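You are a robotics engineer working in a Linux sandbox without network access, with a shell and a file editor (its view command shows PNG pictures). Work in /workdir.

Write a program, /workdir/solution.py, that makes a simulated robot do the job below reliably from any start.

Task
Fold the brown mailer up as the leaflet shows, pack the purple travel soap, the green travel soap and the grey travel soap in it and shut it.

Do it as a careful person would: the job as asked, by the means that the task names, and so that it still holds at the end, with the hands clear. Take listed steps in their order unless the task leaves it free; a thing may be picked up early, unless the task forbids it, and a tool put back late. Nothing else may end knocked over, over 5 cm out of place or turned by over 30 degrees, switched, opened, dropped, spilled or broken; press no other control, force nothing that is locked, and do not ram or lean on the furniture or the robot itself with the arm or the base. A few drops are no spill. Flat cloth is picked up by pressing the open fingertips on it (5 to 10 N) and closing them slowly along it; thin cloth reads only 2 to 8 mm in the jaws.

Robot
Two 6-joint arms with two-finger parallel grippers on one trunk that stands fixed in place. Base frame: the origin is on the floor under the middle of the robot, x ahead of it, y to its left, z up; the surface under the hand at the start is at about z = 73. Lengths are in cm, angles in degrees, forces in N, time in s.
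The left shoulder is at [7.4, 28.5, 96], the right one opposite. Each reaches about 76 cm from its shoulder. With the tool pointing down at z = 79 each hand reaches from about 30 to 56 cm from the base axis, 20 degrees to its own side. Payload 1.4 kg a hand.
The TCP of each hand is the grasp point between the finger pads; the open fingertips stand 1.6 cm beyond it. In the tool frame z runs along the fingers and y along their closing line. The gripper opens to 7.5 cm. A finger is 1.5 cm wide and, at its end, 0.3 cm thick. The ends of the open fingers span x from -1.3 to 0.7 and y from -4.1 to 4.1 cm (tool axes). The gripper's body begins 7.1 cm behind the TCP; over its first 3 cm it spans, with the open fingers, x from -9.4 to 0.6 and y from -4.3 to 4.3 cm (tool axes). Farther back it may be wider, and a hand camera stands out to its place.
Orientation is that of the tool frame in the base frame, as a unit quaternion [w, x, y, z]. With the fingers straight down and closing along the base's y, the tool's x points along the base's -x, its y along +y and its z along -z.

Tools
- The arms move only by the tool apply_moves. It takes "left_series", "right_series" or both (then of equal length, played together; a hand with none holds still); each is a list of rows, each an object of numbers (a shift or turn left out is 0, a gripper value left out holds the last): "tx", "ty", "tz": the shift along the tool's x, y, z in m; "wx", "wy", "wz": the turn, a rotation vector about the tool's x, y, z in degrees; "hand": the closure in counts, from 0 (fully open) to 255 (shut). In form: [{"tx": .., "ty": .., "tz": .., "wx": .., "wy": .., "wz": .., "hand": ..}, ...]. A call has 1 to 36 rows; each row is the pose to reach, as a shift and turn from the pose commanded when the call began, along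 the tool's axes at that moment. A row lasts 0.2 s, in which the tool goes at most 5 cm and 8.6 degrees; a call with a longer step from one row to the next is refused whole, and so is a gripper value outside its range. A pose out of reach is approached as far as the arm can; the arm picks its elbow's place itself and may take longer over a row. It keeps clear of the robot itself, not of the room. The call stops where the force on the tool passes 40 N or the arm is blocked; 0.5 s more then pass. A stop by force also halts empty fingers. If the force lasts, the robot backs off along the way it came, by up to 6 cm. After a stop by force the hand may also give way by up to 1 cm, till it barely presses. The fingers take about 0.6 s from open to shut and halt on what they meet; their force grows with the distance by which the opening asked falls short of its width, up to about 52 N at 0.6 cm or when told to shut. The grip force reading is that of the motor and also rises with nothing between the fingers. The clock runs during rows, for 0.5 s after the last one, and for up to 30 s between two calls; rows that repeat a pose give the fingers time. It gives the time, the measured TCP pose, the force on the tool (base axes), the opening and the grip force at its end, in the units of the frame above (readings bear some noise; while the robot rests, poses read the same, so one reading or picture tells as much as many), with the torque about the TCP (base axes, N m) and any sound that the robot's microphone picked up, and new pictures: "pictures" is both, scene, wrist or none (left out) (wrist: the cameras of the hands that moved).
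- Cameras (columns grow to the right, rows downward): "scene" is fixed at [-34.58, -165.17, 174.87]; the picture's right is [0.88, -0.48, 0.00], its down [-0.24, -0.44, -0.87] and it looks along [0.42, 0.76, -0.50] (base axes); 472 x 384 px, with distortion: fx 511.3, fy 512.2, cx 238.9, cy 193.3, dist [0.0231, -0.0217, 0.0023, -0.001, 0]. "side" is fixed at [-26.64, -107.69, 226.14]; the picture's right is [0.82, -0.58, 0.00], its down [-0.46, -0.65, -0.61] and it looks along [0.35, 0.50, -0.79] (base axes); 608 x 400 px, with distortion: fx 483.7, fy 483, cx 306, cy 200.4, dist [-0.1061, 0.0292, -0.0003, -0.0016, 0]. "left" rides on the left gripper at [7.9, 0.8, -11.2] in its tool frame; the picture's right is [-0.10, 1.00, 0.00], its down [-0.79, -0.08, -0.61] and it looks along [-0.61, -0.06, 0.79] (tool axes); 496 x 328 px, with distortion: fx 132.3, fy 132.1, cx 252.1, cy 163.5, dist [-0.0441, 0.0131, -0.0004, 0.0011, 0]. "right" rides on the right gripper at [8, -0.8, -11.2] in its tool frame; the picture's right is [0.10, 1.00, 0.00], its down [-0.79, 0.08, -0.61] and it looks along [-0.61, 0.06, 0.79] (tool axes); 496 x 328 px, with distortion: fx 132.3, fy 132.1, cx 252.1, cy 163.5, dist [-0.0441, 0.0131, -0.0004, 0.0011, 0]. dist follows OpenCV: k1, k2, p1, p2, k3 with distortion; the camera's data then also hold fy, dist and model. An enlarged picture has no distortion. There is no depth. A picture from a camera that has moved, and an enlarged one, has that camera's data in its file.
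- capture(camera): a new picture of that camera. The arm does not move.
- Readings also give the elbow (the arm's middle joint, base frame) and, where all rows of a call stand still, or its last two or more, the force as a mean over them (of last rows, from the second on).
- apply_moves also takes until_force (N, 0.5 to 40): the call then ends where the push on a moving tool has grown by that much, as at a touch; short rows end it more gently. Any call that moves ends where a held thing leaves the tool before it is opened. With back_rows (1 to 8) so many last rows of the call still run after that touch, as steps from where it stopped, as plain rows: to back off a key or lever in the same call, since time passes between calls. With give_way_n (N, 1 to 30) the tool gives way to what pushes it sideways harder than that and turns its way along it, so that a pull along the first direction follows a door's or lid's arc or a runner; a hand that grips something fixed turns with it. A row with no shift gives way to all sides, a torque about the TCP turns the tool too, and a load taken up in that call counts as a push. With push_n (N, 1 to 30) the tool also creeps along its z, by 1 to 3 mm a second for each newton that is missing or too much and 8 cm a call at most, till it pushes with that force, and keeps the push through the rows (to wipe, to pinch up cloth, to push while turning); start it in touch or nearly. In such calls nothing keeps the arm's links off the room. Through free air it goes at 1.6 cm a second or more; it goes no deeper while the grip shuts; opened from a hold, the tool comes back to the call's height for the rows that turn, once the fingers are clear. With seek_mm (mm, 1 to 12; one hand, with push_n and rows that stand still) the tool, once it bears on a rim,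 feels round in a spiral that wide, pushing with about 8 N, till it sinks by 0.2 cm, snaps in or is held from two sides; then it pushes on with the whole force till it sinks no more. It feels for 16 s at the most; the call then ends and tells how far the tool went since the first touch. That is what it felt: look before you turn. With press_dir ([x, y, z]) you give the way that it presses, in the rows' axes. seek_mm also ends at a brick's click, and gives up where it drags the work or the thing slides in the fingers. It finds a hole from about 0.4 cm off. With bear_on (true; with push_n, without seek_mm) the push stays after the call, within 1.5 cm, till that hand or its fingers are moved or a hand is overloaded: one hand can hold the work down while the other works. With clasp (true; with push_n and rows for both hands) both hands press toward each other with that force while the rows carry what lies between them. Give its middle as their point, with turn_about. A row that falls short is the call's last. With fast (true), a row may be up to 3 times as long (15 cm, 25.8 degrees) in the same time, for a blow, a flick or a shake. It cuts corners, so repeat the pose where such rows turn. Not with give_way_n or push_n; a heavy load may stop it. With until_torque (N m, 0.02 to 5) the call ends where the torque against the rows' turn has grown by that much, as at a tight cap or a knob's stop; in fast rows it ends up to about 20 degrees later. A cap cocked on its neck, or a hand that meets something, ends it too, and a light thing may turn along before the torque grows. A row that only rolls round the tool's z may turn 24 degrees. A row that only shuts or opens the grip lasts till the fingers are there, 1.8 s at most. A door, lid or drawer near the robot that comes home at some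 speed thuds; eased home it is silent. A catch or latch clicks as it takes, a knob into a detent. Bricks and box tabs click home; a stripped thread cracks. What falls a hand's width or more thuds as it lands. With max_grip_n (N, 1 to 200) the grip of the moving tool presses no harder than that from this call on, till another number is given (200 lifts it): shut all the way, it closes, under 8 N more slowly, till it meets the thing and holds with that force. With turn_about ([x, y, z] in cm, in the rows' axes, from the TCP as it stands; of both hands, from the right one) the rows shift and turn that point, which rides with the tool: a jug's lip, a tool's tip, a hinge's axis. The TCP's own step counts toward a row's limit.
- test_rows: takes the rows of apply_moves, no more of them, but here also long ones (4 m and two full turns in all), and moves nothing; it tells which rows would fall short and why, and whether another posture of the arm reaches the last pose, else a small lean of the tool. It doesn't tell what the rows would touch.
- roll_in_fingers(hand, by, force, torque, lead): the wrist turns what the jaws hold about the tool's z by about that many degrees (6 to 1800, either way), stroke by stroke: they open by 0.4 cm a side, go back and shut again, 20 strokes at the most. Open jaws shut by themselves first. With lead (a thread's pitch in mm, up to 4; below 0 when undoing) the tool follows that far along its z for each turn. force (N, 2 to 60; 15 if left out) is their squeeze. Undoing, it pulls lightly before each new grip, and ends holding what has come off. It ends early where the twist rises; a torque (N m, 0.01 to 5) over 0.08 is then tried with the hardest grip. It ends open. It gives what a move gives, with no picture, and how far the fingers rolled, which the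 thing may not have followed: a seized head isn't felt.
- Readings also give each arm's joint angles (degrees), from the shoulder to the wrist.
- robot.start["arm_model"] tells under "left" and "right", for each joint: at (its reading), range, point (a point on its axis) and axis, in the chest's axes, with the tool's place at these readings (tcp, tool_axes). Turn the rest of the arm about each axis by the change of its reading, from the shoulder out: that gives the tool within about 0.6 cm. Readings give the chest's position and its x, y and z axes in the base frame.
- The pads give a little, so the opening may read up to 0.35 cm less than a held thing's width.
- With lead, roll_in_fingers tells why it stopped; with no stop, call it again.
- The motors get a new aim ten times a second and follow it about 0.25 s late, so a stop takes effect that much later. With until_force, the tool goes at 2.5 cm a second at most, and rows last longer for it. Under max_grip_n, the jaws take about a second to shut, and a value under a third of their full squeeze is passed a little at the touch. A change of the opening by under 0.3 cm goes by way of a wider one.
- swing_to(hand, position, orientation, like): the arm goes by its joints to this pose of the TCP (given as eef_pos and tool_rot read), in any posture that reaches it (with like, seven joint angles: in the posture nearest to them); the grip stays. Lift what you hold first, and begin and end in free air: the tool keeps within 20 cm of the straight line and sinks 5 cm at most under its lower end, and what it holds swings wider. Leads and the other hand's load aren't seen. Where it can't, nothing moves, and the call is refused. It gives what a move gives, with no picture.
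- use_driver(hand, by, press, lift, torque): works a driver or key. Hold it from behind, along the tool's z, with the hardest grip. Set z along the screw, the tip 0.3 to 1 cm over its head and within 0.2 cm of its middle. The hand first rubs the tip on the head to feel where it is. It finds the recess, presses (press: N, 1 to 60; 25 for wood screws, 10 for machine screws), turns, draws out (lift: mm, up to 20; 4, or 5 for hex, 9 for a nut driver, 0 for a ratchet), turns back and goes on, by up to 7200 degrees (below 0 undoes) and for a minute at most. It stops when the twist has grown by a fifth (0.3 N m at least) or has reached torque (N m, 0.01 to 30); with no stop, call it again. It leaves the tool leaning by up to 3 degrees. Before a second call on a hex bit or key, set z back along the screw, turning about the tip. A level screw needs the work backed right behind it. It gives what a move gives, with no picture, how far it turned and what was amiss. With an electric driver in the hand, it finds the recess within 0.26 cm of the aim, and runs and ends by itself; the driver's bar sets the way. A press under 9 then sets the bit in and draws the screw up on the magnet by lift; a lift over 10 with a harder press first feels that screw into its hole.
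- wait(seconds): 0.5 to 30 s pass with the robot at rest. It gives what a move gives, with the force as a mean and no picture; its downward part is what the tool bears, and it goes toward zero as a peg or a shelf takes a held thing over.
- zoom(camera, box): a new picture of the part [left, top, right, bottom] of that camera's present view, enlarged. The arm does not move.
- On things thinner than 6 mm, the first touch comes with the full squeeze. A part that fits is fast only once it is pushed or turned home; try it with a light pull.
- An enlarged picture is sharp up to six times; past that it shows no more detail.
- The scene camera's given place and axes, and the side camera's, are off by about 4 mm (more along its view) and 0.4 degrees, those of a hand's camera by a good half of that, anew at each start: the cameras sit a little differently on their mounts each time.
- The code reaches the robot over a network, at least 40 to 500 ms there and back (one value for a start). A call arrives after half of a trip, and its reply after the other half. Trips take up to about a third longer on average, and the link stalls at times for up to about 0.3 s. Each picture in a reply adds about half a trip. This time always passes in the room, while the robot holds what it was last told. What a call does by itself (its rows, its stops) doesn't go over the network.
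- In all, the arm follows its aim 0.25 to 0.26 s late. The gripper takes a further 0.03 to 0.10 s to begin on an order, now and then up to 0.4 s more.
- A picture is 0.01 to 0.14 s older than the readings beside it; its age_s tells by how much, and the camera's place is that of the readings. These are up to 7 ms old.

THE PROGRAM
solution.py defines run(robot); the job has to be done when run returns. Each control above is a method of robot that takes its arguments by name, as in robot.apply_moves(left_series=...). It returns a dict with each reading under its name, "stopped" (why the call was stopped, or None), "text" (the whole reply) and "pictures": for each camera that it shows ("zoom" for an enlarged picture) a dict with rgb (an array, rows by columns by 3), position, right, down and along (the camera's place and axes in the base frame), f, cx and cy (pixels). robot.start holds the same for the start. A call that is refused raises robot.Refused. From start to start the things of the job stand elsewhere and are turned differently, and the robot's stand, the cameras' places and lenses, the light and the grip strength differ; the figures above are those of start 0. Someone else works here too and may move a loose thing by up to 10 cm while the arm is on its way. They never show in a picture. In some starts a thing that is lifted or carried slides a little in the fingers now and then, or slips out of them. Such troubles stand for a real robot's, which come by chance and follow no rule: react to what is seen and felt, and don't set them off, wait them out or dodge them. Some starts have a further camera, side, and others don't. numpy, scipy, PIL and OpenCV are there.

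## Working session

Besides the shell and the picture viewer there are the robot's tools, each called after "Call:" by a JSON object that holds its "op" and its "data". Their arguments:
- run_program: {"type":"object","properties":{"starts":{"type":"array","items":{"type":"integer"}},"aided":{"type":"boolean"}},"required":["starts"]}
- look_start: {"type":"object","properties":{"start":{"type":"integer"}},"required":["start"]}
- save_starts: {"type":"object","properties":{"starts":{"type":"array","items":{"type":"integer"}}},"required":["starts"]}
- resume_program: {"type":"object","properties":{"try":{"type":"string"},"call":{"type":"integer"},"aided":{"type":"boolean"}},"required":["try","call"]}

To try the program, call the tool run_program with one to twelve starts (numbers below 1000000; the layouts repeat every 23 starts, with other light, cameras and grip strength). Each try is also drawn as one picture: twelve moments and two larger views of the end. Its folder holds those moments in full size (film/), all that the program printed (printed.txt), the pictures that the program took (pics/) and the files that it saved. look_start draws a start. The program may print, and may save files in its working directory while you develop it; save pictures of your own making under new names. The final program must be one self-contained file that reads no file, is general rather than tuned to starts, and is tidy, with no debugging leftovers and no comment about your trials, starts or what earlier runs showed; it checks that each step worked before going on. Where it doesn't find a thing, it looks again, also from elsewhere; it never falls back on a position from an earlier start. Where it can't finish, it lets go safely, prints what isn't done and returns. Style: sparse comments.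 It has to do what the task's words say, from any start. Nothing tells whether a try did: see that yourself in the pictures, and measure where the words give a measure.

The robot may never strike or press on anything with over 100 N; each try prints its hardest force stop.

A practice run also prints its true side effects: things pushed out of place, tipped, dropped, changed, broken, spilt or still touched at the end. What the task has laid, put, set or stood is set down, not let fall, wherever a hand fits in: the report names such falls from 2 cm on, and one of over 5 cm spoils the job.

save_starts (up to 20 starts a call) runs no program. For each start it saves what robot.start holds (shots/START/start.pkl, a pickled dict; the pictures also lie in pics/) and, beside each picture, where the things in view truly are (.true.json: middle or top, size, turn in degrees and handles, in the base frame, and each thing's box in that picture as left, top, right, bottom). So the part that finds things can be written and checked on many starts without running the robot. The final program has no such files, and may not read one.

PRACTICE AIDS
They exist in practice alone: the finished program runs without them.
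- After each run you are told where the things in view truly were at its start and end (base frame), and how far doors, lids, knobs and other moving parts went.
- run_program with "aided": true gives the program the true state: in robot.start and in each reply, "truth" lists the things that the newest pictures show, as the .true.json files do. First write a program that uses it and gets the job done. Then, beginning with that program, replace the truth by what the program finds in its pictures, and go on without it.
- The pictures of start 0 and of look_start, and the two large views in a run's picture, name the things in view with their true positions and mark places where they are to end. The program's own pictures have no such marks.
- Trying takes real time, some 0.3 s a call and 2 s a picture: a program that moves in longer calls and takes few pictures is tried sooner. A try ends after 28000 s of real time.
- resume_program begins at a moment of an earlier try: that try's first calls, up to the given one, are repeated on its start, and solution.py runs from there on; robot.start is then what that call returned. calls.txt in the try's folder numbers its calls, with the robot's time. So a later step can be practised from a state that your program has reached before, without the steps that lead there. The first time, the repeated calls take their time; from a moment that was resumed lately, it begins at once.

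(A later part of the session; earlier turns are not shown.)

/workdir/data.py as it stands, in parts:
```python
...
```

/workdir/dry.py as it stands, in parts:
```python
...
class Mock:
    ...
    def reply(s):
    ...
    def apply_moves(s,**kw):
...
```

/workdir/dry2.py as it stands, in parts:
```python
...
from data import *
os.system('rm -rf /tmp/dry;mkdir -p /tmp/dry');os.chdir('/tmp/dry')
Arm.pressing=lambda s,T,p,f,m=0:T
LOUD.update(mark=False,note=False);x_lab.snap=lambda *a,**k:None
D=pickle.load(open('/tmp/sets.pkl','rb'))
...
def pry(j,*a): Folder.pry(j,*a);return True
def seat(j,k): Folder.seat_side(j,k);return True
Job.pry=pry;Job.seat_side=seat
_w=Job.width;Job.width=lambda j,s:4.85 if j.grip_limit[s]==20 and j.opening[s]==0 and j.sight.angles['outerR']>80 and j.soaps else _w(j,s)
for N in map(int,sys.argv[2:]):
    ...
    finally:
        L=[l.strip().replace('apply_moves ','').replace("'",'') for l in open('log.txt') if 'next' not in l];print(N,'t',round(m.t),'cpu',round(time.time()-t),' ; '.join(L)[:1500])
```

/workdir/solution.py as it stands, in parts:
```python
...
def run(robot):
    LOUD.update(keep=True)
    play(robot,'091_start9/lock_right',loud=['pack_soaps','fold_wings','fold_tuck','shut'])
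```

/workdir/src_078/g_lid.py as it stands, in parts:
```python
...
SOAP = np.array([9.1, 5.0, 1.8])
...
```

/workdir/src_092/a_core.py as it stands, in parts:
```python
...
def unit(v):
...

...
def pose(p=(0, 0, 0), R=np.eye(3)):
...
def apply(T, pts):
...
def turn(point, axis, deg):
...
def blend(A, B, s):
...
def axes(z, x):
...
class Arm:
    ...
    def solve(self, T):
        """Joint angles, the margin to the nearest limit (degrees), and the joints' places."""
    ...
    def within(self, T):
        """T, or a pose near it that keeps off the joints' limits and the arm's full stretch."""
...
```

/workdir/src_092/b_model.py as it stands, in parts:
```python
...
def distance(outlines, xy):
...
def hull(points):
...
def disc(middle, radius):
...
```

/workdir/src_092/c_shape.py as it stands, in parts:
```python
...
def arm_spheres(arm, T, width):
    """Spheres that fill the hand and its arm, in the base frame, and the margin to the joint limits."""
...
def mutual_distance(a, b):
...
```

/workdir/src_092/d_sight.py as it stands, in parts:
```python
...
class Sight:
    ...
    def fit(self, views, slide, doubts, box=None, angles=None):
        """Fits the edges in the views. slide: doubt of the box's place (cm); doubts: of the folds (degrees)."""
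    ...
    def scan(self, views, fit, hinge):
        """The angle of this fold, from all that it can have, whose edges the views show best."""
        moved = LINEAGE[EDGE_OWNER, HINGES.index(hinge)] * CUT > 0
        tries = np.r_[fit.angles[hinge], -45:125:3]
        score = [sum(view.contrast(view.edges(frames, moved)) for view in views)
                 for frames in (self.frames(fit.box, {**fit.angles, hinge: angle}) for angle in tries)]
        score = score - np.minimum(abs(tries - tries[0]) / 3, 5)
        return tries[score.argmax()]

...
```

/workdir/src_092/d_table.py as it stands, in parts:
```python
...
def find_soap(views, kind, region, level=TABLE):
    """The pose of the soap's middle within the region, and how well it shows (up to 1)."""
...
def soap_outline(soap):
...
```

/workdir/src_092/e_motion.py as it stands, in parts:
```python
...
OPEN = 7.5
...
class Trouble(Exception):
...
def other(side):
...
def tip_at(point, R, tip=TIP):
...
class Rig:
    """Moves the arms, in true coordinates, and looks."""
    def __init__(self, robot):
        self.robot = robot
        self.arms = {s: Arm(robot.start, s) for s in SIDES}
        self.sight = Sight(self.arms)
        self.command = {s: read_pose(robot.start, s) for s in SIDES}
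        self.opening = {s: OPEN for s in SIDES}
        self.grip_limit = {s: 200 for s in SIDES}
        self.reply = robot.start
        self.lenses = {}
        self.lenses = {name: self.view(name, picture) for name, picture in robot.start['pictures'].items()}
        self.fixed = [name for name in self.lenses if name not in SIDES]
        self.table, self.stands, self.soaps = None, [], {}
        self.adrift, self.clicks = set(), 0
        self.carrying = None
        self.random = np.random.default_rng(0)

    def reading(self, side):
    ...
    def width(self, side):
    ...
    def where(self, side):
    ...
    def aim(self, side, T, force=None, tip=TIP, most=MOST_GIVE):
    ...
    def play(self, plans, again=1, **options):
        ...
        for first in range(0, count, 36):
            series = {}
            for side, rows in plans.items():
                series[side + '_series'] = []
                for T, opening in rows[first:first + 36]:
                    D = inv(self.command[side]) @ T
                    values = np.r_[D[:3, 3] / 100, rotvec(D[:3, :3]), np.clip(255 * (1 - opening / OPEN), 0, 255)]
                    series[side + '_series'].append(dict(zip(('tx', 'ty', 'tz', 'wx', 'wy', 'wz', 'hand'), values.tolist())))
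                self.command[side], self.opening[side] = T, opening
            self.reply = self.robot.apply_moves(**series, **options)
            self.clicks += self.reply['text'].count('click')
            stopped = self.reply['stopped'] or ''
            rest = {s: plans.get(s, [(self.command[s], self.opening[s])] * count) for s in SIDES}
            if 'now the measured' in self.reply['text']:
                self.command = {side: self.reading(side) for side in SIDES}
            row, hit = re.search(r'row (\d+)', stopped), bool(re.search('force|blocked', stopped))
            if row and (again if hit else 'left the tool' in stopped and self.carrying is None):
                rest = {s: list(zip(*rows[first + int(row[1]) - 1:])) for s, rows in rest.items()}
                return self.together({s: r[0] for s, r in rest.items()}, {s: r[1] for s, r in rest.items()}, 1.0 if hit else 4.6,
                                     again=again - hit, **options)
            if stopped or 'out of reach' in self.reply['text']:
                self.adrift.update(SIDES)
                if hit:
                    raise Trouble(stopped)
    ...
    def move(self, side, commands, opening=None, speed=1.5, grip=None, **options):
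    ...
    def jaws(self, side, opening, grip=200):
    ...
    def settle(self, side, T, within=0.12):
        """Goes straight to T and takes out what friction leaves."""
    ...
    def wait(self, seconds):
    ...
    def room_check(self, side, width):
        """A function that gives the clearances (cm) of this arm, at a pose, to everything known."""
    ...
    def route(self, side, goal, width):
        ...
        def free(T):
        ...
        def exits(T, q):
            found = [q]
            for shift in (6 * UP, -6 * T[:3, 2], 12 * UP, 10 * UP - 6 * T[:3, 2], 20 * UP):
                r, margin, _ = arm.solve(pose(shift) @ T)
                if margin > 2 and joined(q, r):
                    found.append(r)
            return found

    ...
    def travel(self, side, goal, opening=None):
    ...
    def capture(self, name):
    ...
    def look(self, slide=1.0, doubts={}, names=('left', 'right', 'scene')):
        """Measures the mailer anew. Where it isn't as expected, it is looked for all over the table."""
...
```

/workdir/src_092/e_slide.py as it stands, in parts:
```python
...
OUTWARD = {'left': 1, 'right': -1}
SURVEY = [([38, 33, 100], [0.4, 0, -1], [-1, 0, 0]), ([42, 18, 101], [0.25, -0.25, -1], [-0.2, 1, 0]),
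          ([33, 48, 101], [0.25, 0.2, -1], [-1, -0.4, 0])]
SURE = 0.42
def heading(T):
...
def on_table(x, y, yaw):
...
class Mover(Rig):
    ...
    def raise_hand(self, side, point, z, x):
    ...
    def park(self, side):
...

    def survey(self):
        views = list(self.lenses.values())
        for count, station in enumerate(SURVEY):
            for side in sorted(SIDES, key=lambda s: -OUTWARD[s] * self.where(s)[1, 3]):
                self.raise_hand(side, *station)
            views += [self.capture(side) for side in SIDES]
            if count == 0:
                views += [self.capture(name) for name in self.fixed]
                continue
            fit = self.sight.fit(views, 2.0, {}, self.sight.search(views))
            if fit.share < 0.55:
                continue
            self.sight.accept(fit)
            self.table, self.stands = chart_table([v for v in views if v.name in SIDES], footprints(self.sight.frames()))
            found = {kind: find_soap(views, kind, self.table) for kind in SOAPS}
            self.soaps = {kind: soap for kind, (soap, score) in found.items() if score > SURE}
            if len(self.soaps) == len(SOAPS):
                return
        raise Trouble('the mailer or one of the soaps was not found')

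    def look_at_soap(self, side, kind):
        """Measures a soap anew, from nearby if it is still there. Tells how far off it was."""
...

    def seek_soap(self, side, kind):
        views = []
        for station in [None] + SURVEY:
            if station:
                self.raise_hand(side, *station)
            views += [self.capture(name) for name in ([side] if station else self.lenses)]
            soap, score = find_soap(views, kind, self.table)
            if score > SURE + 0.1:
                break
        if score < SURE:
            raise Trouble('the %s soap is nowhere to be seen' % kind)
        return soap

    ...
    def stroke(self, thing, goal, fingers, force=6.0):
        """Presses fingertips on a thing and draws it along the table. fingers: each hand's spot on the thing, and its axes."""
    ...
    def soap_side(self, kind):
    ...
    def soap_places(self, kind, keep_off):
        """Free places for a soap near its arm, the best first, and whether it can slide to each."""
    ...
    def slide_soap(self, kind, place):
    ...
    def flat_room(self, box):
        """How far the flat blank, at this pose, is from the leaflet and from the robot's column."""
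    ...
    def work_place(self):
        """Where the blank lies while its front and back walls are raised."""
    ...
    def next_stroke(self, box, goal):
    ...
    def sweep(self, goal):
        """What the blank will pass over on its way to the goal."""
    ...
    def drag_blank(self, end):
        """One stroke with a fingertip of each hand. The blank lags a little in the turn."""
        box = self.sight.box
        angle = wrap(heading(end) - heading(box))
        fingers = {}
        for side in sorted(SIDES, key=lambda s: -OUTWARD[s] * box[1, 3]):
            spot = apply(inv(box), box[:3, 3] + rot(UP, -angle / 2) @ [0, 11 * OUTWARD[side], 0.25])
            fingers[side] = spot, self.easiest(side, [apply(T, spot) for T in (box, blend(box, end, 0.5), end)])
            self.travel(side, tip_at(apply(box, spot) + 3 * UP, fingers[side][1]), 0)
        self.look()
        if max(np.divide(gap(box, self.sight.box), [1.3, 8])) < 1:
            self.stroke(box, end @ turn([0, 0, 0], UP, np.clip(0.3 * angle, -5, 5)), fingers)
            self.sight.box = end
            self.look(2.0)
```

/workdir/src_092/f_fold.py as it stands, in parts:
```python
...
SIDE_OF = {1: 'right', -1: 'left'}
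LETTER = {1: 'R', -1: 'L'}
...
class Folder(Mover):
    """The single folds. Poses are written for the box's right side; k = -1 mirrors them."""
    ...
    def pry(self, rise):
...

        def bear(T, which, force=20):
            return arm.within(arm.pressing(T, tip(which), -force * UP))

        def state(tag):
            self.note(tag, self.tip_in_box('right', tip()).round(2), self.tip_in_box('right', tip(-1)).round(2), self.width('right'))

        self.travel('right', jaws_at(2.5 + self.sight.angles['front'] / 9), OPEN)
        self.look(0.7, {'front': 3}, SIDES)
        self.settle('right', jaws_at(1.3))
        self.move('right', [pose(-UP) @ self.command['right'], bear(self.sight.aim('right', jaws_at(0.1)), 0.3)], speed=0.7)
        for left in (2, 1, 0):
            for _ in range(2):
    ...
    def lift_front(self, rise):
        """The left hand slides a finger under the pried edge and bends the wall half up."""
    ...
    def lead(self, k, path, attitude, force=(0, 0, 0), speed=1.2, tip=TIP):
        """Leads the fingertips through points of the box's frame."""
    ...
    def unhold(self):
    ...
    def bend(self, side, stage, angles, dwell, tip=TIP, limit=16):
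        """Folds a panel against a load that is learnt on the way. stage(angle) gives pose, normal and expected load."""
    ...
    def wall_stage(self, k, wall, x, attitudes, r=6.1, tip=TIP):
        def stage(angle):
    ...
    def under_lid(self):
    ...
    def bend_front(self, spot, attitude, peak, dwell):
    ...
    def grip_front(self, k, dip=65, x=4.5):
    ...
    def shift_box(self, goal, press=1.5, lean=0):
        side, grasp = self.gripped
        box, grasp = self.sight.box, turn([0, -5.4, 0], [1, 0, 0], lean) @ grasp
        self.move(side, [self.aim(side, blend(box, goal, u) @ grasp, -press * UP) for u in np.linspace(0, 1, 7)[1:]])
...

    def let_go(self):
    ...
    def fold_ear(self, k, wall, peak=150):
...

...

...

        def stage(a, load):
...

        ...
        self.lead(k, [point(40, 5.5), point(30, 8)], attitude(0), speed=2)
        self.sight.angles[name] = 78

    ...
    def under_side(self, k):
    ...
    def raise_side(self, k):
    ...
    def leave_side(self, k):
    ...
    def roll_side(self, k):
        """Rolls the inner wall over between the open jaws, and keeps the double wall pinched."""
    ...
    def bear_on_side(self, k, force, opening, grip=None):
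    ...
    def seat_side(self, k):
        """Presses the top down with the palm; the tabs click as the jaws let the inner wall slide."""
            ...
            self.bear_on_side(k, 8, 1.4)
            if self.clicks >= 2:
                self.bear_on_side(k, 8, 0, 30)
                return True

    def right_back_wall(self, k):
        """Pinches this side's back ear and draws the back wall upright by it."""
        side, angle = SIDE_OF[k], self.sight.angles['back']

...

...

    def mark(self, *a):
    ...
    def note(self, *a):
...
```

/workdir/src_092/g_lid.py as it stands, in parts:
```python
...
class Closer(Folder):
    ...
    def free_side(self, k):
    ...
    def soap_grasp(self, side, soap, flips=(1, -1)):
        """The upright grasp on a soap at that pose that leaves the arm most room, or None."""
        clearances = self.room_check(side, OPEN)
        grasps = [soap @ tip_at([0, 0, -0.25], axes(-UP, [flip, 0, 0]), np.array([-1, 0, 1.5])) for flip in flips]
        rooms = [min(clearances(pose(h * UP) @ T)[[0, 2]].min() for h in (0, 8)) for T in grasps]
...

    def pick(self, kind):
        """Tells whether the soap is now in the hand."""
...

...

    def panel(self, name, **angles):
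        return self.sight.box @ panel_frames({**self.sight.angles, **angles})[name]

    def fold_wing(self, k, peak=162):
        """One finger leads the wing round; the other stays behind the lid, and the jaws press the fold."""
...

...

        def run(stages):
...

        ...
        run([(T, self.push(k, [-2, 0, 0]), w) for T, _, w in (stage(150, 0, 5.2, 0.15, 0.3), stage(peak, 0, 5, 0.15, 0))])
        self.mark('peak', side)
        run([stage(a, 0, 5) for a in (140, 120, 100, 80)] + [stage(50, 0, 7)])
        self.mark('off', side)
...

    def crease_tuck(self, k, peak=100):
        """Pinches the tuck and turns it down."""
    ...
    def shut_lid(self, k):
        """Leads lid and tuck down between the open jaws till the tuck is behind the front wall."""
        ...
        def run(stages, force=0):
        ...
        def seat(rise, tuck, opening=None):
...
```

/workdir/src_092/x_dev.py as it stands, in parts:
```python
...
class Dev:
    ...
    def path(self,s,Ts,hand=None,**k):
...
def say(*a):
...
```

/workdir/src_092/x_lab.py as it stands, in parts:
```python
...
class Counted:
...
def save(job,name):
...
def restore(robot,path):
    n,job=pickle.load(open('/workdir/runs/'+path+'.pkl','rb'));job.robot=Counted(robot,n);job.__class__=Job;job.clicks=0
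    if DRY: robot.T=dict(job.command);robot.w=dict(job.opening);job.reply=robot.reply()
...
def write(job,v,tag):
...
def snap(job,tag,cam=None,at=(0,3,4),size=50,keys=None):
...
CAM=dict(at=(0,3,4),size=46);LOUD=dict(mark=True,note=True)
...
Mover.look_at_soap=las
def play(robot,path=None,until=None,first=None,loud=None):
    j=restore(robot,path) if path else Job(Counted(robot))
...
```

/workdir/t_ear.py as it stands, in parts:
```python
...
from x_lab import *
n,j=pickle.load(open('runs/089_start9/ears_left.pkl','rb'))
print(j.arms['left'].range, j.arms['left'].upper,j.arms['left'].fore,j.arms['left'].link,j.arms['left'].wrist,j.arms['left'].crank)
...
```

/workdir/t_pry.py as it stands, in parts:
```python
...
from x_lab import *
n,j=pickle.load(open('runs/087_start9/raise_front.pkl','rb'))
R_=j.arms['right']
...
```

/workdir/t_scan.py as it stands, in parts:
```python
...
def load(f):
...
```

```bash
cd /workdir; python3 - <<'E'
def sub(p,*pairs):
    s=open(p).read()
    for a,b in pairs:
        assert s.count(a)==1,(p,a,s.count(a))
        s=s.replace(a,b)
    open(p,'w').write(s)
def between(p,a,b):
    s=open(p).read();i=s.index(a);return s[i:s.index(b,i)]
sub('src/d_sight.py',("tries = np.r_[fit.angles[hinge], -45:125:3]","tries = np.r_[fit.angles[hinge], -45:(125 if hinge.startswith(('ear', 'wing', 'tuck', 'inner')) else 95):3]"))
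sub('src/e_motion.py',
("""                self.command[side], self.opening[side] = T, opening
            self.reply = self.robot.apply_moves(**series, **options)
""","""            try:
                self.reply = self.robot.apply_moves(**series, **options)
            except self.robot.Refused as refusal:
                raise Trouble(str(refusal))
            for side, rows in plans.items():
                self.command[side], self.opening[side] = rows[first:first + 36][-1]
"""),
("        self.carrying = None\n","        self.carrying = self.gripped = None\n        self.packed = []\n"))
sub('src/e_slide.py',
("""    def survey(self):
""","""    def park_both(self):
        try:
            self.park('left')
        except Trouble:
            self.park('right')
            self.park('left')
        else:
            self.park('right')

    def withdraw(self, side):
        \"\"\"Lets go of what the hand holds or presses, and draws it back.\"\"\"
        if self.reading(side)[2, 3] > TABLE + 26:
            return
        self.move(side, [self.reading(side)], speed=2.5)
        if self.reply[side + '_grip_force'] > 3 and self.width(side) > 0.08:
            self.jaws(side, min(OPEN, self.width(side) + 2))
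        T = self.reading(side)
        self.move(side, [self.arms[side].within(pose(up * UP - back * T[:3, 2]) @ T) for up, back in ((0.7, 3), (4, 5))])

    def look_over_table(self, station):
        for side in sorted(SIDES, key=lambda s: -OUTWARD[s] * self.where(s)[1, 3]):
            self.raise_hand(side, *station)
        return [self.capture(side) for side in SIDES]

    def survey(self):
"""),
("""            for side in sorted(SIDES, key=lambda s: -OUTWARD[s] * self.where(s)[1, 3]):
                self.raise_hand(side, *station)
            views += [self.capture(side) for side in SIDES]
            if count == 0:""","""            views += self.look_over_table(station)
            if count == 0:"""),
("""    def seek_soap(self""","""    def check_soaps(self):
        views = self.look_over_table(SURVEY[0])
        for kind, was in self.soaps.items():
            soap, score = find_soap(views, kind, disc(was[:3, 3], 13))
            if score > SURE and gap(soap, was)[0] > 2:
                self.soaps[kind] = soap

    def seek_soap(self"""))
sub('src/f_fold.py',
("""        self.look(0.7, {'front': 3}, SIDES)
""","""        box = self.sight.box
        self.look(0.7, {'front': 3}, SIDES)
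        if gap(box, self.sight.box)[0] > 2.5:
            raise Trouble('the blank has been moved')
"""),
("""        side, grasp = self.gripped
        self.jaws(side, 3.5)""","""        (side, grasp), self.gripped = self.gripped, None
        self.jaws(side, 3.5)"""),
("self.sight.angles[name] = 78","self.sight.angles[name] = 83"))
p='src/g_lid.py'
sub(p,(between(p,"    def pick(self","    def panel(self"),'''    def holds_soap(self, side):
        return abs(self.width(side) - SOAP[1] + 0.15) < 0.5

    def pick(self, kind):
        """Tells whether the soap is now in the hand."""
        side = self.soap_side(kind)
        self.travel(side, pose(7 * UP) @ self.soap_grasp(side, self.soaps[kind]), OPEN)
        if self.look_at_soap(side, kind) > 2:
            return False
        grasp = self.soap_grasp(side, self.soaps[kind])
        if grasp is None or gap(grasp, self.where(side))[1] > 25:
            return False
        self.move(side, [self.aim(side, pose(h * UP) @ grasp) for h in (3.5, 0)])
        self.jaws(side, 0, grip=20)
        if not self.holds_soap(side):
            self.jaws(side, OPEN)
            self.move(side, [self.aim(side, pose(7 * UP) @ grasp)])
            return False
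        self.carrying = self.soaps.pop(kind)
        return True

    def set_down(self, side, goal):
        if not (self.holds_soap(side) and self.move(side, [self.aim(side, pose(-0.2 * UP) @ goal)]) and self.holds_soap(side)):
            raise Trouble('a soap slipped')
        self.mark('placed', side)
        self.carrying = None
        self.jaws(side, 5.8)

    def pack(self, kind):
        """Carries a soap low over the table, lifts it over the side wall and sets it on the others."""
        side = self.soap_side(kind)
        if not self.pick(kind):
            return
        grasp, under = self.where(side), [F[2, 3] + SOAP[2] for F in self.packed if abs(F[0, 3]) < 7]
        place = pose([0, 0.3, max(under, default=CARD + SOAP[2] / 2)])
        try:
            goal = self.soap_grasp(side, self.sight.box @ place)
            if goal is None:
                raise Trouble('the mailer is out of reach')
            above = pose((10.7 - place[2, 3]) * UP) @ goal
            self.move(side, [self.aim(side, pose(3 * UP) @ grasp)], speed=2)
            beside = pose([0, 20 * OUTWARD[side], -6.8]) @ above
            if self.holds_soap(side) and self.room_check(side, SOAP[1])(beside).min() > 0.8:
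                self.travel(side, beside)
            if self.holds_soap(side):
                self.travel(side, above)
                self.settle(side, above, 0.25)
            self.set_down(side, goal)
        except Trouble:
            self.soaps[kind] = self.carrying
            if self.holds_soap(side):
                self.put_back(side, kind, grasp)
                raise
            self.find_fallen(side, kind)
            return
        self.packed.append(place)
        self.move(side, [self.aim(side, above)], speed=2.5)

    def put_back(self, side, kind, grasp):
        soap = self.soaps.pop(kind)
        try:
            self.travel(side, pose(3 * UP) @ grasp)
            self.set_down(side, grasp)
        finally:
            self.soaps[kind], self.carrying = soap, None

    def find_fallen(self, side, kind):
        """After a slip: the soap lies in the mailer or somewhere on the table."""
        self.carrying, T = None, self.where(side)
        self.move(side, [self.aim(side, pose(max(1, TABLE + 14 - T[2, 3]) * UP) @ T)], speed=2.5)
        self.jaws(side, OPEN)
        views, floor = [self.capture(side)], hull(apply(self.sight.box, [[x, y, 0] for x in (-7, 7) for y in (-3, 3)]))
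        inner, score = max((find_soap(views, kind, floor, TABLE + CARD + n * SOAP[2]) for n in range(len(self.packed) + 1)),
                           key=lambda found: found[1])
        outer, other_score = find_soap(views, kind, disc(T[:3, 3], 16))
        if score > max(SURE - 0.1, other_score - 0.1):
            del self.soaps[kind]
            self.packed.append(inv(self.sight.box) @ inner)
        else:
            self.soaps[kind] = outer if other_score > SURE else self.seek_soap(side, kind)
        self.note('fallen', kind, score, other_score)

'''),
("def fold_wing(self, k, peak=162)","def fold_wing(self, k, peak=171)"),
("""        self.mark('peak', side)
        run([stage(a, 0, 5)""","""        self.wait(6)
        self.mark('peak', side)
        run([stage(a, 0, 5)"""))
E
cat > src/h_job.py <<'E'
from g_lid import *

WALLS = {'back': 5, 'lid': 5, 'front': 5}
OUTERS = {**WALLS, 'outerR': 5, 'outerL': 5}


class Job(Closer):
    """The steps of the leaflet. Each checks its result, and can be begun anew with both hands free."""

    def measure(self, *folds):
        self.look(1.5, {**WALLS, **dict.fromkeys(folds, 10)})

    def insist(self, step, name, least, also=()):
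        """Repeats a fold till the pictures show that it stands at that angle at least."""
        for attempt in range(4):
            if self.sight.angles[name] > least:
                return
            if attempt == 3:
                raise Trouble('the fold "%s" springs back too far' % name)
            step(attempt)
            self.measure(name, *also)

    def put_aside(self, kind, keep_off):
        """One move of a soap toward a place off these outlines; without any, toward an easy grasp."""
        side = self.soap_side(kind)
        for place, slides in self.soap_places(kind, keep_off):
            if slides:
                self.slide_soap(kind, place)
                return True
            if self.soap_grasp(side, self.soaps[kind]) is not None:
                break
        return False

    def clear_table(self, goal):
        lanes = [hull([[x, y] for x in (31, goal[0, 3] + 9) for y in (-40, 40)]), disc(goal[:3, 3], 27), disc(np.array([41, 0]), 28)]
        for _ in range(12):
            keep_off = self.sweep(goal) + lanes
            in_way = [kind for kind, soap in self.soaps.items()
                      if distance(keep_off, np.vstack([soap_outline(soap), soap[:2, 3]])).min() < 0.8]
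            if not in_way:
                return
            if not any(self.put_aside(kind, keep_off) for kind in sorted(in_way, key=lambda k: -abs(self.soaps[k][1, 3]))):
                break
        raise Trouble('the soaps could not be put out of the way')

    def drag_into_place(self):
        goal = self.work_place()
        for _ in range(14):
            self.clear_table(goal)
            if max(np.divide(gap(self.sight.box, goal), [2, 5])) < 1 and self.flat_room(self.sight.box) > 1:
                return
            self.drag_blank(self.next_stroke(self.sight.box, goal))
        raise Trouble('the blank could not be laid out')

    def lay_out(self):
        self.drag_into_place()
        self.check_soaps()
        self.clear_table(self.work_place())

    def start_front(self):
        if self.sight.angles['front'] < 12 and max(np.divide(gap(self.sight.box, self.work_place()), [3.5, 8])) > 1:
            self.drag_into_place()
        self.insist(lambda attempt: self.lift_front((10, 8, 11)[attempt]), 'front', 25)

    def raise_back(self):
        def fold(_):
            self.start_front()
            self.under_lid()
            self.sight.angles['front'] -= 5
            azimuth = 75 - heading(self.sight.box)
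            attitudes = {angle: (azimuth, dip, 90) for angle, dip in ((45, 17), (95, 20), (120, 35), (148, 50))}
            self.bend('right', self.wall_stage(1, 1, 1, attitudes), np.linspace(44, 148, 10), 12)
            self.unhold()
            self.lead(1, [[3, 18, 9]], (azimuth, 25, 90))
            self.sight.angles.update(back=79, lid=-12)
            self.park('left')
        self.insist(fold, 'back', 64)

    def raise_front(self):
        def finish(attempt):
            self.bend_front((2.5, 3.7), (150, 62, -32), 146 + 3 * attempt, 12)
            self.park('left')
        self.insist(lambda _: self.bend_front((2.5, 0), (180, 60, 0), 105, 1), 'front', 45)
        self.insist(finish, 'front', 78, ['ear_fL', 'ear_fR'])

    def take(self, k, dip=65, force=6):
        """Grips the front wall, unless this hand has it already, and brings the box in front of the robot."""
        if not self.gripped:
            self.grip_front(k, dip)
            self.shift_box(on_table(41, -k, -90), force)
            self.look(1.5, WALLS)

    def fold_ears(self, k):
        def fold(wall):
            self.take(-k)
            self.fold_ear(k, wall)
        for wall, name in ((-1, 'ear_f'), (1, 'ear_b')):
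            self.insist(lambda _: fold(wall), name + LETTER[k], 58)

    def ears_left(self):
        self.fold_ears(-1)
        self.hand_over()

    def ears_right(self):
        self.fold_ears(1)

    def hand_over(self):
        if self.gripped:
            side = self.gripped[0]
            self.let_go()
            self.park(side)
            self.look(1.0, WALLS)

    def fold_outer(self, k, dip):
        def fold(_):
            self.take(-k, dip)
            self.under_side(k)
            self.raise_side(k)
            self.leave_side(k)
        self.insist(fold, 'outer' + LETTER[k], 25)

    def outer_right(self):
        self.fold_outer(1, 65)
        self.hand_over()

    def outer_left(self):
        self.fold_outer(-1, 78)
        if self.gripped:
            self.let_go()
        self.look(1.0, OUTERS)

    def unlocked(self):
        return [k for k in (-1, 1) if self.sight.angles['outer' + LETTER[k]] < 80]

    def lock_sides(self):
        """For the first double wall the other hand keeps the back wall upright, then the front wall."""
        todo = self.unlocked()
        if len(todo) == 2:
            self.right_back_wall(1)
            self.sight.angles['back'] = 87
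            self.look(1.0, OUTERS)
            self.roll_side(-1)
            self.jaws('right', 3)
            self.move('right', [pose(8 * UP) @ self.command['right']])
            self.look(1.0, {**WALLS, 'outerR': 5})
            self.grip_front(1, 72, 6)
            self.seat_side(-1)
            self.let_go()
            self.look(1.0, {**WALLS, 'outerR': 5})
        elif todo:
            self.take(-todo[0], 72)
        if todo:
            self.roll_side(todo[-1])
            self.seat_side(todo[-1])
            self.sight.angles['front'] = 89
            for k in todo[::-1]:
                self.free_side(k)
            self.park(SIDE_OF[todo[-1]])
            self.hand_over()
            self.measure('outerR', 'outerL')
        if self.unlocked():
            raise Trouble('a side wall did not lock')

    def pack_soaps(self):
        for _ in range(16):
            if not self.soaps:
                self.park_both()
                self.look(1.0, WALLS)
                return
            kind = min(self.soaps, key=lambda k: (self.soap_side(k), self.soaps[k][0, 3]))
            side = self.soap_side(kind)
            if abs(self.where(other(side))[1, 3]) < 25:
                self.park(other(side))
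            if self.soap_grasp(side, self.soaps[kind]) is None:
                self.put_aside(kind, [])
            else:
                self.pack(kind)
        raise Trouble('the soaps could not be packed')

    def fold_wings(self):
        def fold(k, attempt):
            self.take(-k, 65, 5)
            self.fold_wing(k, 171 + 2 * attempt)
            self.park(SIDE_OF[k])
        for k in (1, -1):
            self.insist(lambda attempt: fold(k, attempt), 'wing' + LETTER[k], 76)
            self.hand_over()

    def fold_tuck(self):
        self.insist(lambda _: self.crease_tuck(1), 'tuck', 30)

    def shut(self):
        def lead_down(_):
            self.shut_lid(1)
            self.park('right')
            self.wait(5)
        self.insist(lead_down, 'lid', 84, ['tuck'])

    def recover(self, folds):
        """Frees both hands and measures the mailer anew."""
        self.gripped = None
        for side in SIDES:
            try:
                self.withdraw(side)
            except Trouble:
                pass
        self.park_both()
        if self.table is not None:
            self.measure(*folds)

    STEPS = {
        'survey': (), 'lay_out': (), 'start_front': ('front',), 'raise_back': ('front', 'back'),
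        'raise_front': ('front', 'ear_fL', 'ear_fR'), 'ears_left': ('front', 'ear_fL', 'ear_bL'), 'ears_right': ('ear_fR', 'ear_bR'),
        'outer_right': ('outerR',), 'outer_left': ('outerL',), 'lock_sides': ('back', 'outerR', 'outerL', 'innerR', 'innerL'),
        'pack_soaps': (), 'fold_wings': ('wingR', 'wingL'), 'fold_tuck': ('tuck',), 'shut': ('lid', 'tuck'),
    }

    def perform(self, name):
        for attempt in range(4):
            try:
                if attempt:
                    self.recover(self.STEPS[name])
                return getattr(self, name)()
            except Trouble as trouble:
                self.report(name, trouble)
                if attempt == 3:
                    raise

    def report(self, name, trouble):
        print('%s: %s' % (name.replace('_', ' '), trouble))
E
python3 - <<'E'
import os;os.chdir('/workdir')
p='src/f_fold.py';s=open(p).read()
a=s[s.index("            if self.clicks >= 2:"):s.index("    def right_back_wall")]
s=s.replace(a,"""            if self.clicks >= 2:
                break
        self.bear_on_side(k, 8, 0, 30)
        self.sight.angles.update({'top' + LETTER[k]: 90, 'inner' + LETTER[k]: 90})

""")
open(p,'w').write(s)
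p='src/x_lab.py';s=open(p).read()
a=s[s.index("def play(robot"):]
s=s.replace(a,'''def _report(j,name,e):
    say('TROUBLE',name,j.robot.n,e,[f.name for f in traceback.extract_tb(e.__traceback__)][1:]);snap(j,'trouble',**CAM)
    if LOUD.get('stop'): raise e
Job.report=_report
def play(robot,path=None,until=None,first=None,loud=()):
    j=restore(robot,path) if path else Job(Counted(robot))
    if not hasattr(j,'packed'): j.packed=[];j.gripped=None
    names=list(Job.STEPS);first=first or (path.split('/')[1] if path else names[0])
    for name in names[names.index(first):]:
        save(j,name)
        if name==until: break
        LOUD.update(mark=name in loud,note=name in loud)
        try: j.perform(name)
        except Trouble as e: say('GIVEN UP');break
        if not LOUD['mark']: snap(j,name,keys=['-'] if name!='shut' else None,**CAM)
    else: say('DONE',j.robot.n,j.reply['t'])
    return j
''')
open(p,'w').write(s)
p='dry2.py';s=open(p).read()
s=s.replace("LOUD.update(mark=False,note=False)","LOUD.update(mark=False,note=False,stop=True);Job.check_soaps=lambda j:j.look_over_table(SURVEY[0])")
s=s.replace("def seat(j,k): Folder.seat_side(j,k);return True","def seat(j,k): j.clicks=2;Folder.seat_side(j,k)")
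s=s.replace("if 'next' not in l]","if 'next' not in l and '*' not in l]")
open(p,'w').write(s)
E
(python3 dry2.py end 0 1 2 3 4 5 6 7 8 9 10 11 | cut -c1-330) 
```

```text
0 t 486 cpu 8 TROUBLE pack_soaps 244 a soap slipped [pack_soaps, pack, put_back, set_down] ; GIVEN UP
1 t 484 cpu 8 TROUBLE pack_soaps 247 a soap slipped [pack_soaps, pack, put_back, set_down] ; GIVEN UP
2 t 502 cpu 9 TROUBLE pack_soaps 256 a soap slipped [pack_soaps, pack, put_back, set_down] ; GIVEN UP
3 t 492 cpu 8 TROUBLE pack_soaps 248 a soap slipped [pack_soaps, pack, put_back, set_down] ; GIVEN UP
4 t 487 cpu 8 TROUBLE pack_soaps 252 a soap slipped [pack_soaps, pack, put_back, set_down] ; GIVEN UP
5 t 507 cpu 9 TROUBLE pack_soaps 258 a soap slipped [pack_soaps, pack, put_back, set_down] ; GIVEN UP
6 t 519 cpu 10 ! 24 NEAR 0.2 ; TROUBLE pack_soaps 257 a soap slipped [pack_soaps, pack, put_back, set_down] ; GIVEN UP
7 t 489 cpu 9 TROUBLE pack_soaps 253 a soap slipped [pack_soaps, pack, put_back, set_down] ; GIVEN UP
8 t 482 cpu 10 TROUBLE pack_soaps 248 a soap slipped [pack_soaps, pack, put_back, set_down] ; GIVEN UP
9 t 510 cpu 11 TROUBLE pack_soaps 256 a soap slipped [pack_soaps, pack, put_back, set_down] ; GIVEN UP
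10 t 497 cpu 9 TROUBLE pack_soaps 257 a soap slipped [pack_soaps, pack, put_back, set_down] ; GIVEN UP
11 t 503 cpu 9 TROUBLE pack_soaps 251 a soap slipped [pack_soaps, pack, put_back, set_down] ; GIVEN UP
```

```bash
cd /workdir; sed -i "s/and j.sight.angles\['outerR'\]>80 and j.soaps else/and j.sight.angles['outerR']>80 and len(j.packed)<3 else/" dry2.py; (python3 dry2.py end 0 1 2 3 4 5 6 7 8 9 10 11 > /tmp/a.txt 2>&1 &  sed 's#/tmp/dry#/tmp/dryb#g' dry2.py > dry2b.py; python3 dry2b.py end 12 13 14 15 16 17 18 19 20 21 22 > /tmp/b.txt 2>&1; wait); cat /tmp/a.txt /tmp/b.txt | cut -c1-300
```

```text
0 t 619 cpu 13 ! 290 MARGIN right 1.0 [ 40.  36. 146. -87.  91. -87.] ; ! 291 MARGIN right 1.0 [ 40.  36. 146. -87.  91. -87.] ; DONE 307 618.9
1 t 622 cpu 12 ! 294 MARGIN right 1.0 [ 40.  35. 146. -87.  91. -87.] ; ! 295 MARGIN right 1.0 [ 40.  35. 146. -87.  91. -87.] ; DONE 311 622.1
2 t 637 cpu 14 ! 302 MARGIN right 1.0 [ 40.  36. 146. -87.  91. -87.] ; ! 303 MARGIN right 1.0 [ 40.  36. 146. -87.  91. -87.] ; DONE 319 637.1
3 t 627 cpu 14 ! 294 MARGIN right 1.0 [ 40.  35. 146. -87.  91. -87.] ; ! 295 MARGIN right 1.0 [ 40.  35. 146. -87.  91. -87.] ; DONE 311 627.1
4 t 619 cpu 14 ! 298 MARGIN right 1.0 [ 40.  35. 146. -87.  91. -87.] ; ! 299 MARGIN right 1.0 [ 40.  35. 146. -87.  91. -87.] ; DONE 315 619.1
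5 t 644 cpu 14 ! 305 MARGIN right 1.0 [ 40.  35. 146. -87.  91. -87.] ; ! 306 MARGIN right 1.0 [ 40.  35. 146. -87.  91. -87.] ; DONE 322 644.4
6 t 656 cpu 15 ! 24 NEAR 0.2 ; ! 304 MARGIN right 1.0 [ 40.  35. 146. -87.  91. -87.] ; ! 305 MARGIN right 1.0 [ 40.  35. 146. -87.  91. -87.] ; DONE 321 656.3
7 t 622 cpu 12 ! 299 MARGIN right 1.0 [ 40.  35. 146. -87.  91. -87.] ; ! 300 MARGIN right 1.0 [ 40.  35. 146. -87.  91. -87.] ; DONE 316 621.6
8 t 615 cpu 13 ! 294 MARGIN right 1.0 [ 40.  35. 146. -87.  91. -87.] ; ! 295 MARGIN right 1.0 [ 40.  35. 146. -87.  91. -87.] ; DONE 311 615.5
9 t 642 cpu 15 ! 302 MARGIN right 1.0 [ 40.  35. 146. -87.  91. -87.] ; ! 303 MARGIN right 1.0 [ 40.  35. 146. -87.  91. -87.] ; DONE 319 642.3
10 t 628 cpu 11 ! 303 MARGIN right 1.0 [ 40.  35. 146. -87.  91. -87.] ; ! 304 MARGIN right 1.0 [ 40.  35. 146. -87.  91. -87.] ; DONE 320 628.4
11 t 635 cpu 12 ! 297 MARGIN right 1.0 [ 40.  36. 146. -87.  91. -87.] ; ! 298 MARGIN right 1.0 [ 40.  36. 146. -87.  91. -87.] ; DONE 314 635.2
12 t 450 cpu 11 TROUBLE pack_soaps 230 no clear way for the left hand [pack_soaps, pack, pick, travel, route] ; GIVEN UP
13 t 629 cpu 12 ! 299 MARGIN right 1.0 [ 40.  35. 146. -87.  91. -87.] ; ! 300 MARGIN right 1.0 [ 40.  35. 146. -87.  91. -87.] ; DONE 316 629.4
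14 t 626 cpu 13 ! 298 MARGIN right 1.0 [ 40.  35. 146. -87.  91. -87.] ; ! 299 MARGIN right 1.0 [ 40.  35. 146. -87.  91. -87.] ; DONE 315 625.7
15 t 615 cpu 13 ! 295 MARGIN right 1.0 [ 40.  35. 146. -87.  91. -87.] ; ! 296 MARGIN right 1.0 [ 40.  35. 146. -87.  91. -87.] ; DONE 312 614.6
16 t 450 cpu 11 TROUBLE pack_soaps 230 no clear way for the left hand [pack_soaps, pack, pick, travel, route] ; GIVEN UP
17 t 621 cpu 13 ! 294 MARGIN right 1.0 [ 40.  35. 146. -87.  91. -87.] ; ! 295 MARGIN right 1.0 [ 40.  35. 146. -87.  91. -87.] ; DONE 311 621.1
18 t 626 cpu 13 ! 298 MARGIN right 1.0 [ 40.  35. 146. -87.  91. -87.] ; ! 299 MARGIN right 1.0 [ 40.  35. 146. -87.  91. -87.] ; DONE 315 625.7
19 t 636 cpu 15 ! 300 MARGIN right 1.0 [ 40.  35. 146. -87.  91. -87.] ; ! 301 MARGIN right 1.0 [ 40.  35. 146. -87.  91. -87.] ; DONE 317 636.5
20 t 615 cpu 13 ! 289 MARGIN right 1.0 [ 40.  35. 146. -87.  91. -87.] ; ! 290 MARGIN right 1.0 [ 40.  35. 146. -87.  91. -87.] ; DONE 306 615.2
21 t 657 cpu 15 ! 308 MARGIN right 1.0 [ 40.  35. 146. -87.  91. -87.] ; ! 309 MARGIN right 1.0 [ 40.  35. 146. -87.  91. -87.] ; DONE 325 656.9
22 t 614 cpu 11 ! 293 MARGIN right 1.0 [ 40.  35. 146. -87.  91. -87.] ; ! 294 MARGIN right 1.0 [ 40.  35. 146. -87.  91. -87.] ; DONE 310 614.4
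```

```bash
cd /workdir; cat > t_route.py <<'E'
import sys,pickle,os
os.environ['DRY']='1'
sys.argv=['x','pack_soaps','12']
exec(open('dry2.py').read())
j=pickle.load(open('/tmp/dry/pack_soaps.pkl','rb'))[1]
kind = min(j.soaps, key=lambda k: (j.soap_side(k), j.soaps[k][0, 3]))
G=pose(7*UP)@j.soap_grasp('left',j.soaps[kind]);c=j.room_check('left',2.4);A=j.arms['left'];T=j.where('left')
print(j.soaps[kind][:3,3],c(T).round(1),c(G).round(1),A.solve(T)[0].round(),A.solve(G)[0].round())
for sh in (6 * UP, -6 * T[:3, 2], 12 * UP, 10 * UP - 6 * T[:3, 2], 20 * UP): print(c(pose(sh)@T).round(1),c(pose(sh)@G).round(1))
sys.argv=['x','start_front','6']
s=open('dry2.py').read().replace("and '*' not in l","")
exec(s)
E
python3 t_route.py 2>&1 | cut -c1-900
```

```text
12 t 424 cpu 8 
[35.  47.  73.9] [27.8 10.5  9.  28.9  3.3 24. ] [22.2  7.3 16.9 56.2  9.   5.8] [-37.  17. 119.  14.  69. -32.] [ 36.  26. 111.  44.  90. -68.]
[30.1 16.5 12.  29.8  7.2 24. ] [15.9 13.3 18.4 55.6  9.  11.8]
[27.8 15.3  8.8 29.1  8.1 27.5] [18.1 12.1 15.  55.3  9.  10.6]
[23.4 22.5 16.6 31.4  9.  24. ] [ 9.4 19.3 20.  55.2  9.  17.8]
[19.7 25.3 17.5 32.   9.  27.8] [ 6.9 22.1 18.1 54.7  9.  20.6]
[14.1 29.1 23.6 32.6  9.  25.4] [ 0.1 27.3 23.8 55.3  9.  25.8]
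Traceback (most recent call last):
  File "/workdir/t_route.py", line 11, in <module>
    s=open('dry2.py').read().replace("and '*' not in l","")
      ~~~~^^^^^^^^^^^
FileNotFoundError: [Errno 2] No such file or directory: 'dry2.py'
```

```bash
cd /workdir; cat > t_route.py <<'E'
import sys,pickle,os
os.environ['DRY']='1'
src=open('dry2.py').read()
sys.path.insert(0,'src')
from x_lab import *
_r=Rig.route
def route(j,side,G,w):
    try: return _r(j,side,G,w)
    except Trouble:
        c=j.room_check(side,w);A=j.arms[side];T=j.where(side)
        print(T[:3,3],G[:3,3],c(T).round(1),c(G).round(1),A.solve(T)[0].round(),A.solve(G)[0].round())
        for sh in (6 * UP, -6 * T[:3, 2], 12 * UP, 10 * UP - 6 * T[:3, 2], 20 * UP): print(c(pose(sh)@T).round(1),c(pose(sh)@G).round(1))
        raise
Rig.route=route
sys.argv=['x','end','12']
exec(src)
sys.argv=['x','start_front','6']
exec(src.replace("and '*' not in l",""))
E
python3 t_route.py 2>&1 | cut -c1-900
```

```text
[41.3  -0.   84.95] [56.03881296 36.9995534  82.15      ] [ 4.2 10.1 20.9 16.3  2.6 17.5] [ 2.8  7.3 24.6 53.7  9.   5.8] [-44.  57.  50.  73.  90.  46.] [  3.  56.  58.  66.  90. 112.]
[-0.3 16.1 20.9 17.2  4.2 17.7] [ 2.8 13.3 24.9 53.7  9.   9.4]
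[-0.3 16.1 20.9 17.2  4.2 17.7] [ 2.8 13.3 24.9 53.7  9.   9.4]
[-8.1 22.1 19.9 17.5  5.9 19.2] [-6.8 19.3 22.9 54.   9.  10.6]
[-9.9 24.2 21.1 17.9  7.  20.6] [-8.8 23.3 23.7 53.9  9.  12.7]
[-13.1  24.7  22.1  18.6   9.   21.1] [-10.6  24.4  24.4  53.8   9.   13.4]
12 t 450 cpu 9 TROUBLE pack_soaps 230 no clear way for the left hand [pack_soaps, pack, pick, travel, route, route] ; GIVEN UP
6 t 0 cpu 0 
Traceback (most recent call last):
  File "/workdir/t_route.py", line 18, in <module>
    exec(src.replace("and '*' not in l",""))
    ~~~~^^^^^^^^^^^^^^^^^^^^^^^^^^^^^^^^^^^^
  File "<string>", line 32, in <module>
  File "/workdir/src/x_lab.py", line 85, in play
    j=restore(robot,path) if path else Job(Counted(robot))
                                       ~~~^^^^^^^^^^^^^^^^
  File "/workdir/src/e_motion.py", line 32, in __init__
    self.lenses = {name: self.view(name, picture) for name, picture in robot.start['pictures'].items()}
                         ~~~~~~~~~^^^^^^^^^^^^^^^
  File "/workdir/src/e_motion.py", line 217, in view
    view = View(name, picture, self.reading(name) if name in SIDES else None, np.vstack([self.spheres(s) for s in SIDES]),
                                                                                         ~~~~~~~~~~~~^^^
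  File "/workdir/src/e_motion.py", line 50, in spheres
    return arm_spheres(self.arms[side], self.where(side), self.width(side))[0]
                                                          ~~~~~~~~~~^^^^^^
  File "<string>", line 29, in <lambda>
  File "<string>", line 29, in <lambda>
  File "<string>", line 29, in <lambda>
  [Previous line repeated 990 more times]
RecursionError: maximum recursion depth exceeded
```

```bash
cd /workdir; cat > ed.py <<'E'
import os;os.chdir('/workdir')
def sub(p,*pairs):
    s=open(p).read()
    for a,b in pairs:
        assert s.count(a)==1,(p,a,s.count(a))
        s=s.replace(a,b)
    open(p,'w').write(s)
def between(p,a,b):
    s=open(p).read();i=s.index(a);return s[i:s.index(b,i)]
E
python3 - <<'E'
from ed import *
sub('src/e_motion.py',("""            found = [q]
            for shift in (6 * UP, -6 * T[:3, 2], 12 * UP, 10 * UP - 6 * T[:3, 2], 20 * UP):""","""            found, home = [q], unit((arm.base - T[:3, 3]) * [1, 1, 0])
            for shift in (6 * UP, -6 * T[:3, 2], 12 * UP, 10 * UP - 6 * T[:3, 2], 20 * UP, 4 * UP + 6 * home, 10 * UP + 12 * home):"""))
sub('src/g_lid.py',("axes(-UP, [flip, 0, 0]), np.array([-1, 0, 1.5]))","axes([-0.17 * flip, 0, -1], [flip, 0, 0]), np.array([-1, 0, 1.5]))"))
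E
sed "s/and '\*' not in l//; s#/tmp/dry#/tmp/dryb#g" dry2.py > dry2b.py; python3 dry2b.py start_front 6 | cut -c1-900;  python3 dry2.py fold_wings 0 12 16 | cut -c1-300
```

```text
6 t 94 cpu 4 * slide_soap (grey, [32.0, -39.0], [32.0, -48.0]) ; * slide_soap (purple, [32.0, 31.0], [32.0, 47.0]) ; * slide_soap (green, [57.0, 24.0], [59.0, 35.0]) ; * drag_blank ([36.0, 8.0], -118, np.float64(3.8)) ; * drag_blank ([40.0, 8.0], -168, np.float64(3.2)) ; ! 24 NEAR 0.2
0 t 492 cpu 10 
12 t 502 cpu 12 
16 t 508 cpu 12 
```

```bash
cd /workdir; python3 - <<'E'
from ed import *
sub('src/e_slide.py',("""        self.look()
        if max(np.divide(gap(box, self.sight.box), [1.3, 8])) < 1:
            self.stroke(box, end @ turn([0, 0, 0], UP, np.clip(0.3 * angle, -5, 5)), fingers)
            self.sight.box = end
            self.look(2.0)""","""        self.look()
        if max(np.divide(gap(box, self.sight.box), [1.3, 8])) > 1:
            return
        end = end @ turn([0, 0, 0], UP, np.clip(0.3 * angle, -5, 5))
        for share in (1, 0.8, 0.6, 0.4, 0.2):
            stop = blend(box, end, share)
            if mutual_distance(*(arm_spheres(self.arms[s], tip_at(apply(stop, spot), R), 0)[0] for s, (spot, R) in fingers.items())) > 3:
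                break
        self.stroke(box, stop, fingers)
        self.sight.box = stop @ turn([0, 0, 0], UP, -np.clip(0.3 * angle, -5, 5))
        self.look(2.0)"""))
E
python3 dry2b.py start_front 6 21 | cut -c1-900
cat > solution.py <<'E'
import sys
sys.path.insert(0,'/workdir/src')
from x_lab import *
def run(robot):
    LOUD.update(keep=True)
    play(robot,loud=['fold_wings','shut'])
E
```

```text
6 t 94 cpu 4 * slide_soap (grey, [32.0, -39.0], [32.0, -48.0]) ; * slide_soap (purple, [32.0, 31.0], [32.0, 47.0]) ; * slide_soap (green, [57.0, 24.0], [59.0, 35.0]) ; * drag_blank ([36.0, 8.0], -118, np.float64(3.8)) ; * drag_blank ([40.0, 8.0], -168, np.float64(3.2)) ; ! 24 NEAR 0.2
21 t 106 cpu 4 * slide_soap (grey, [32.0, -42.0], [32.0, -48.0]) ; * slide_soap (green, [43.0, 22.0], [42.0, 47.0]) ; * slide_soap (purple, [30.0, 16.0], [59.0, 38.0]) ; * drag_blank ([43.0, -5.0], 118, np.float64(10.3)) ; * drag_blank ([43.0, 8.0], 176, np.float64(3.4)) ; * drag_blank ([43.0, 8.0], -168, np.float64(3.2))
```

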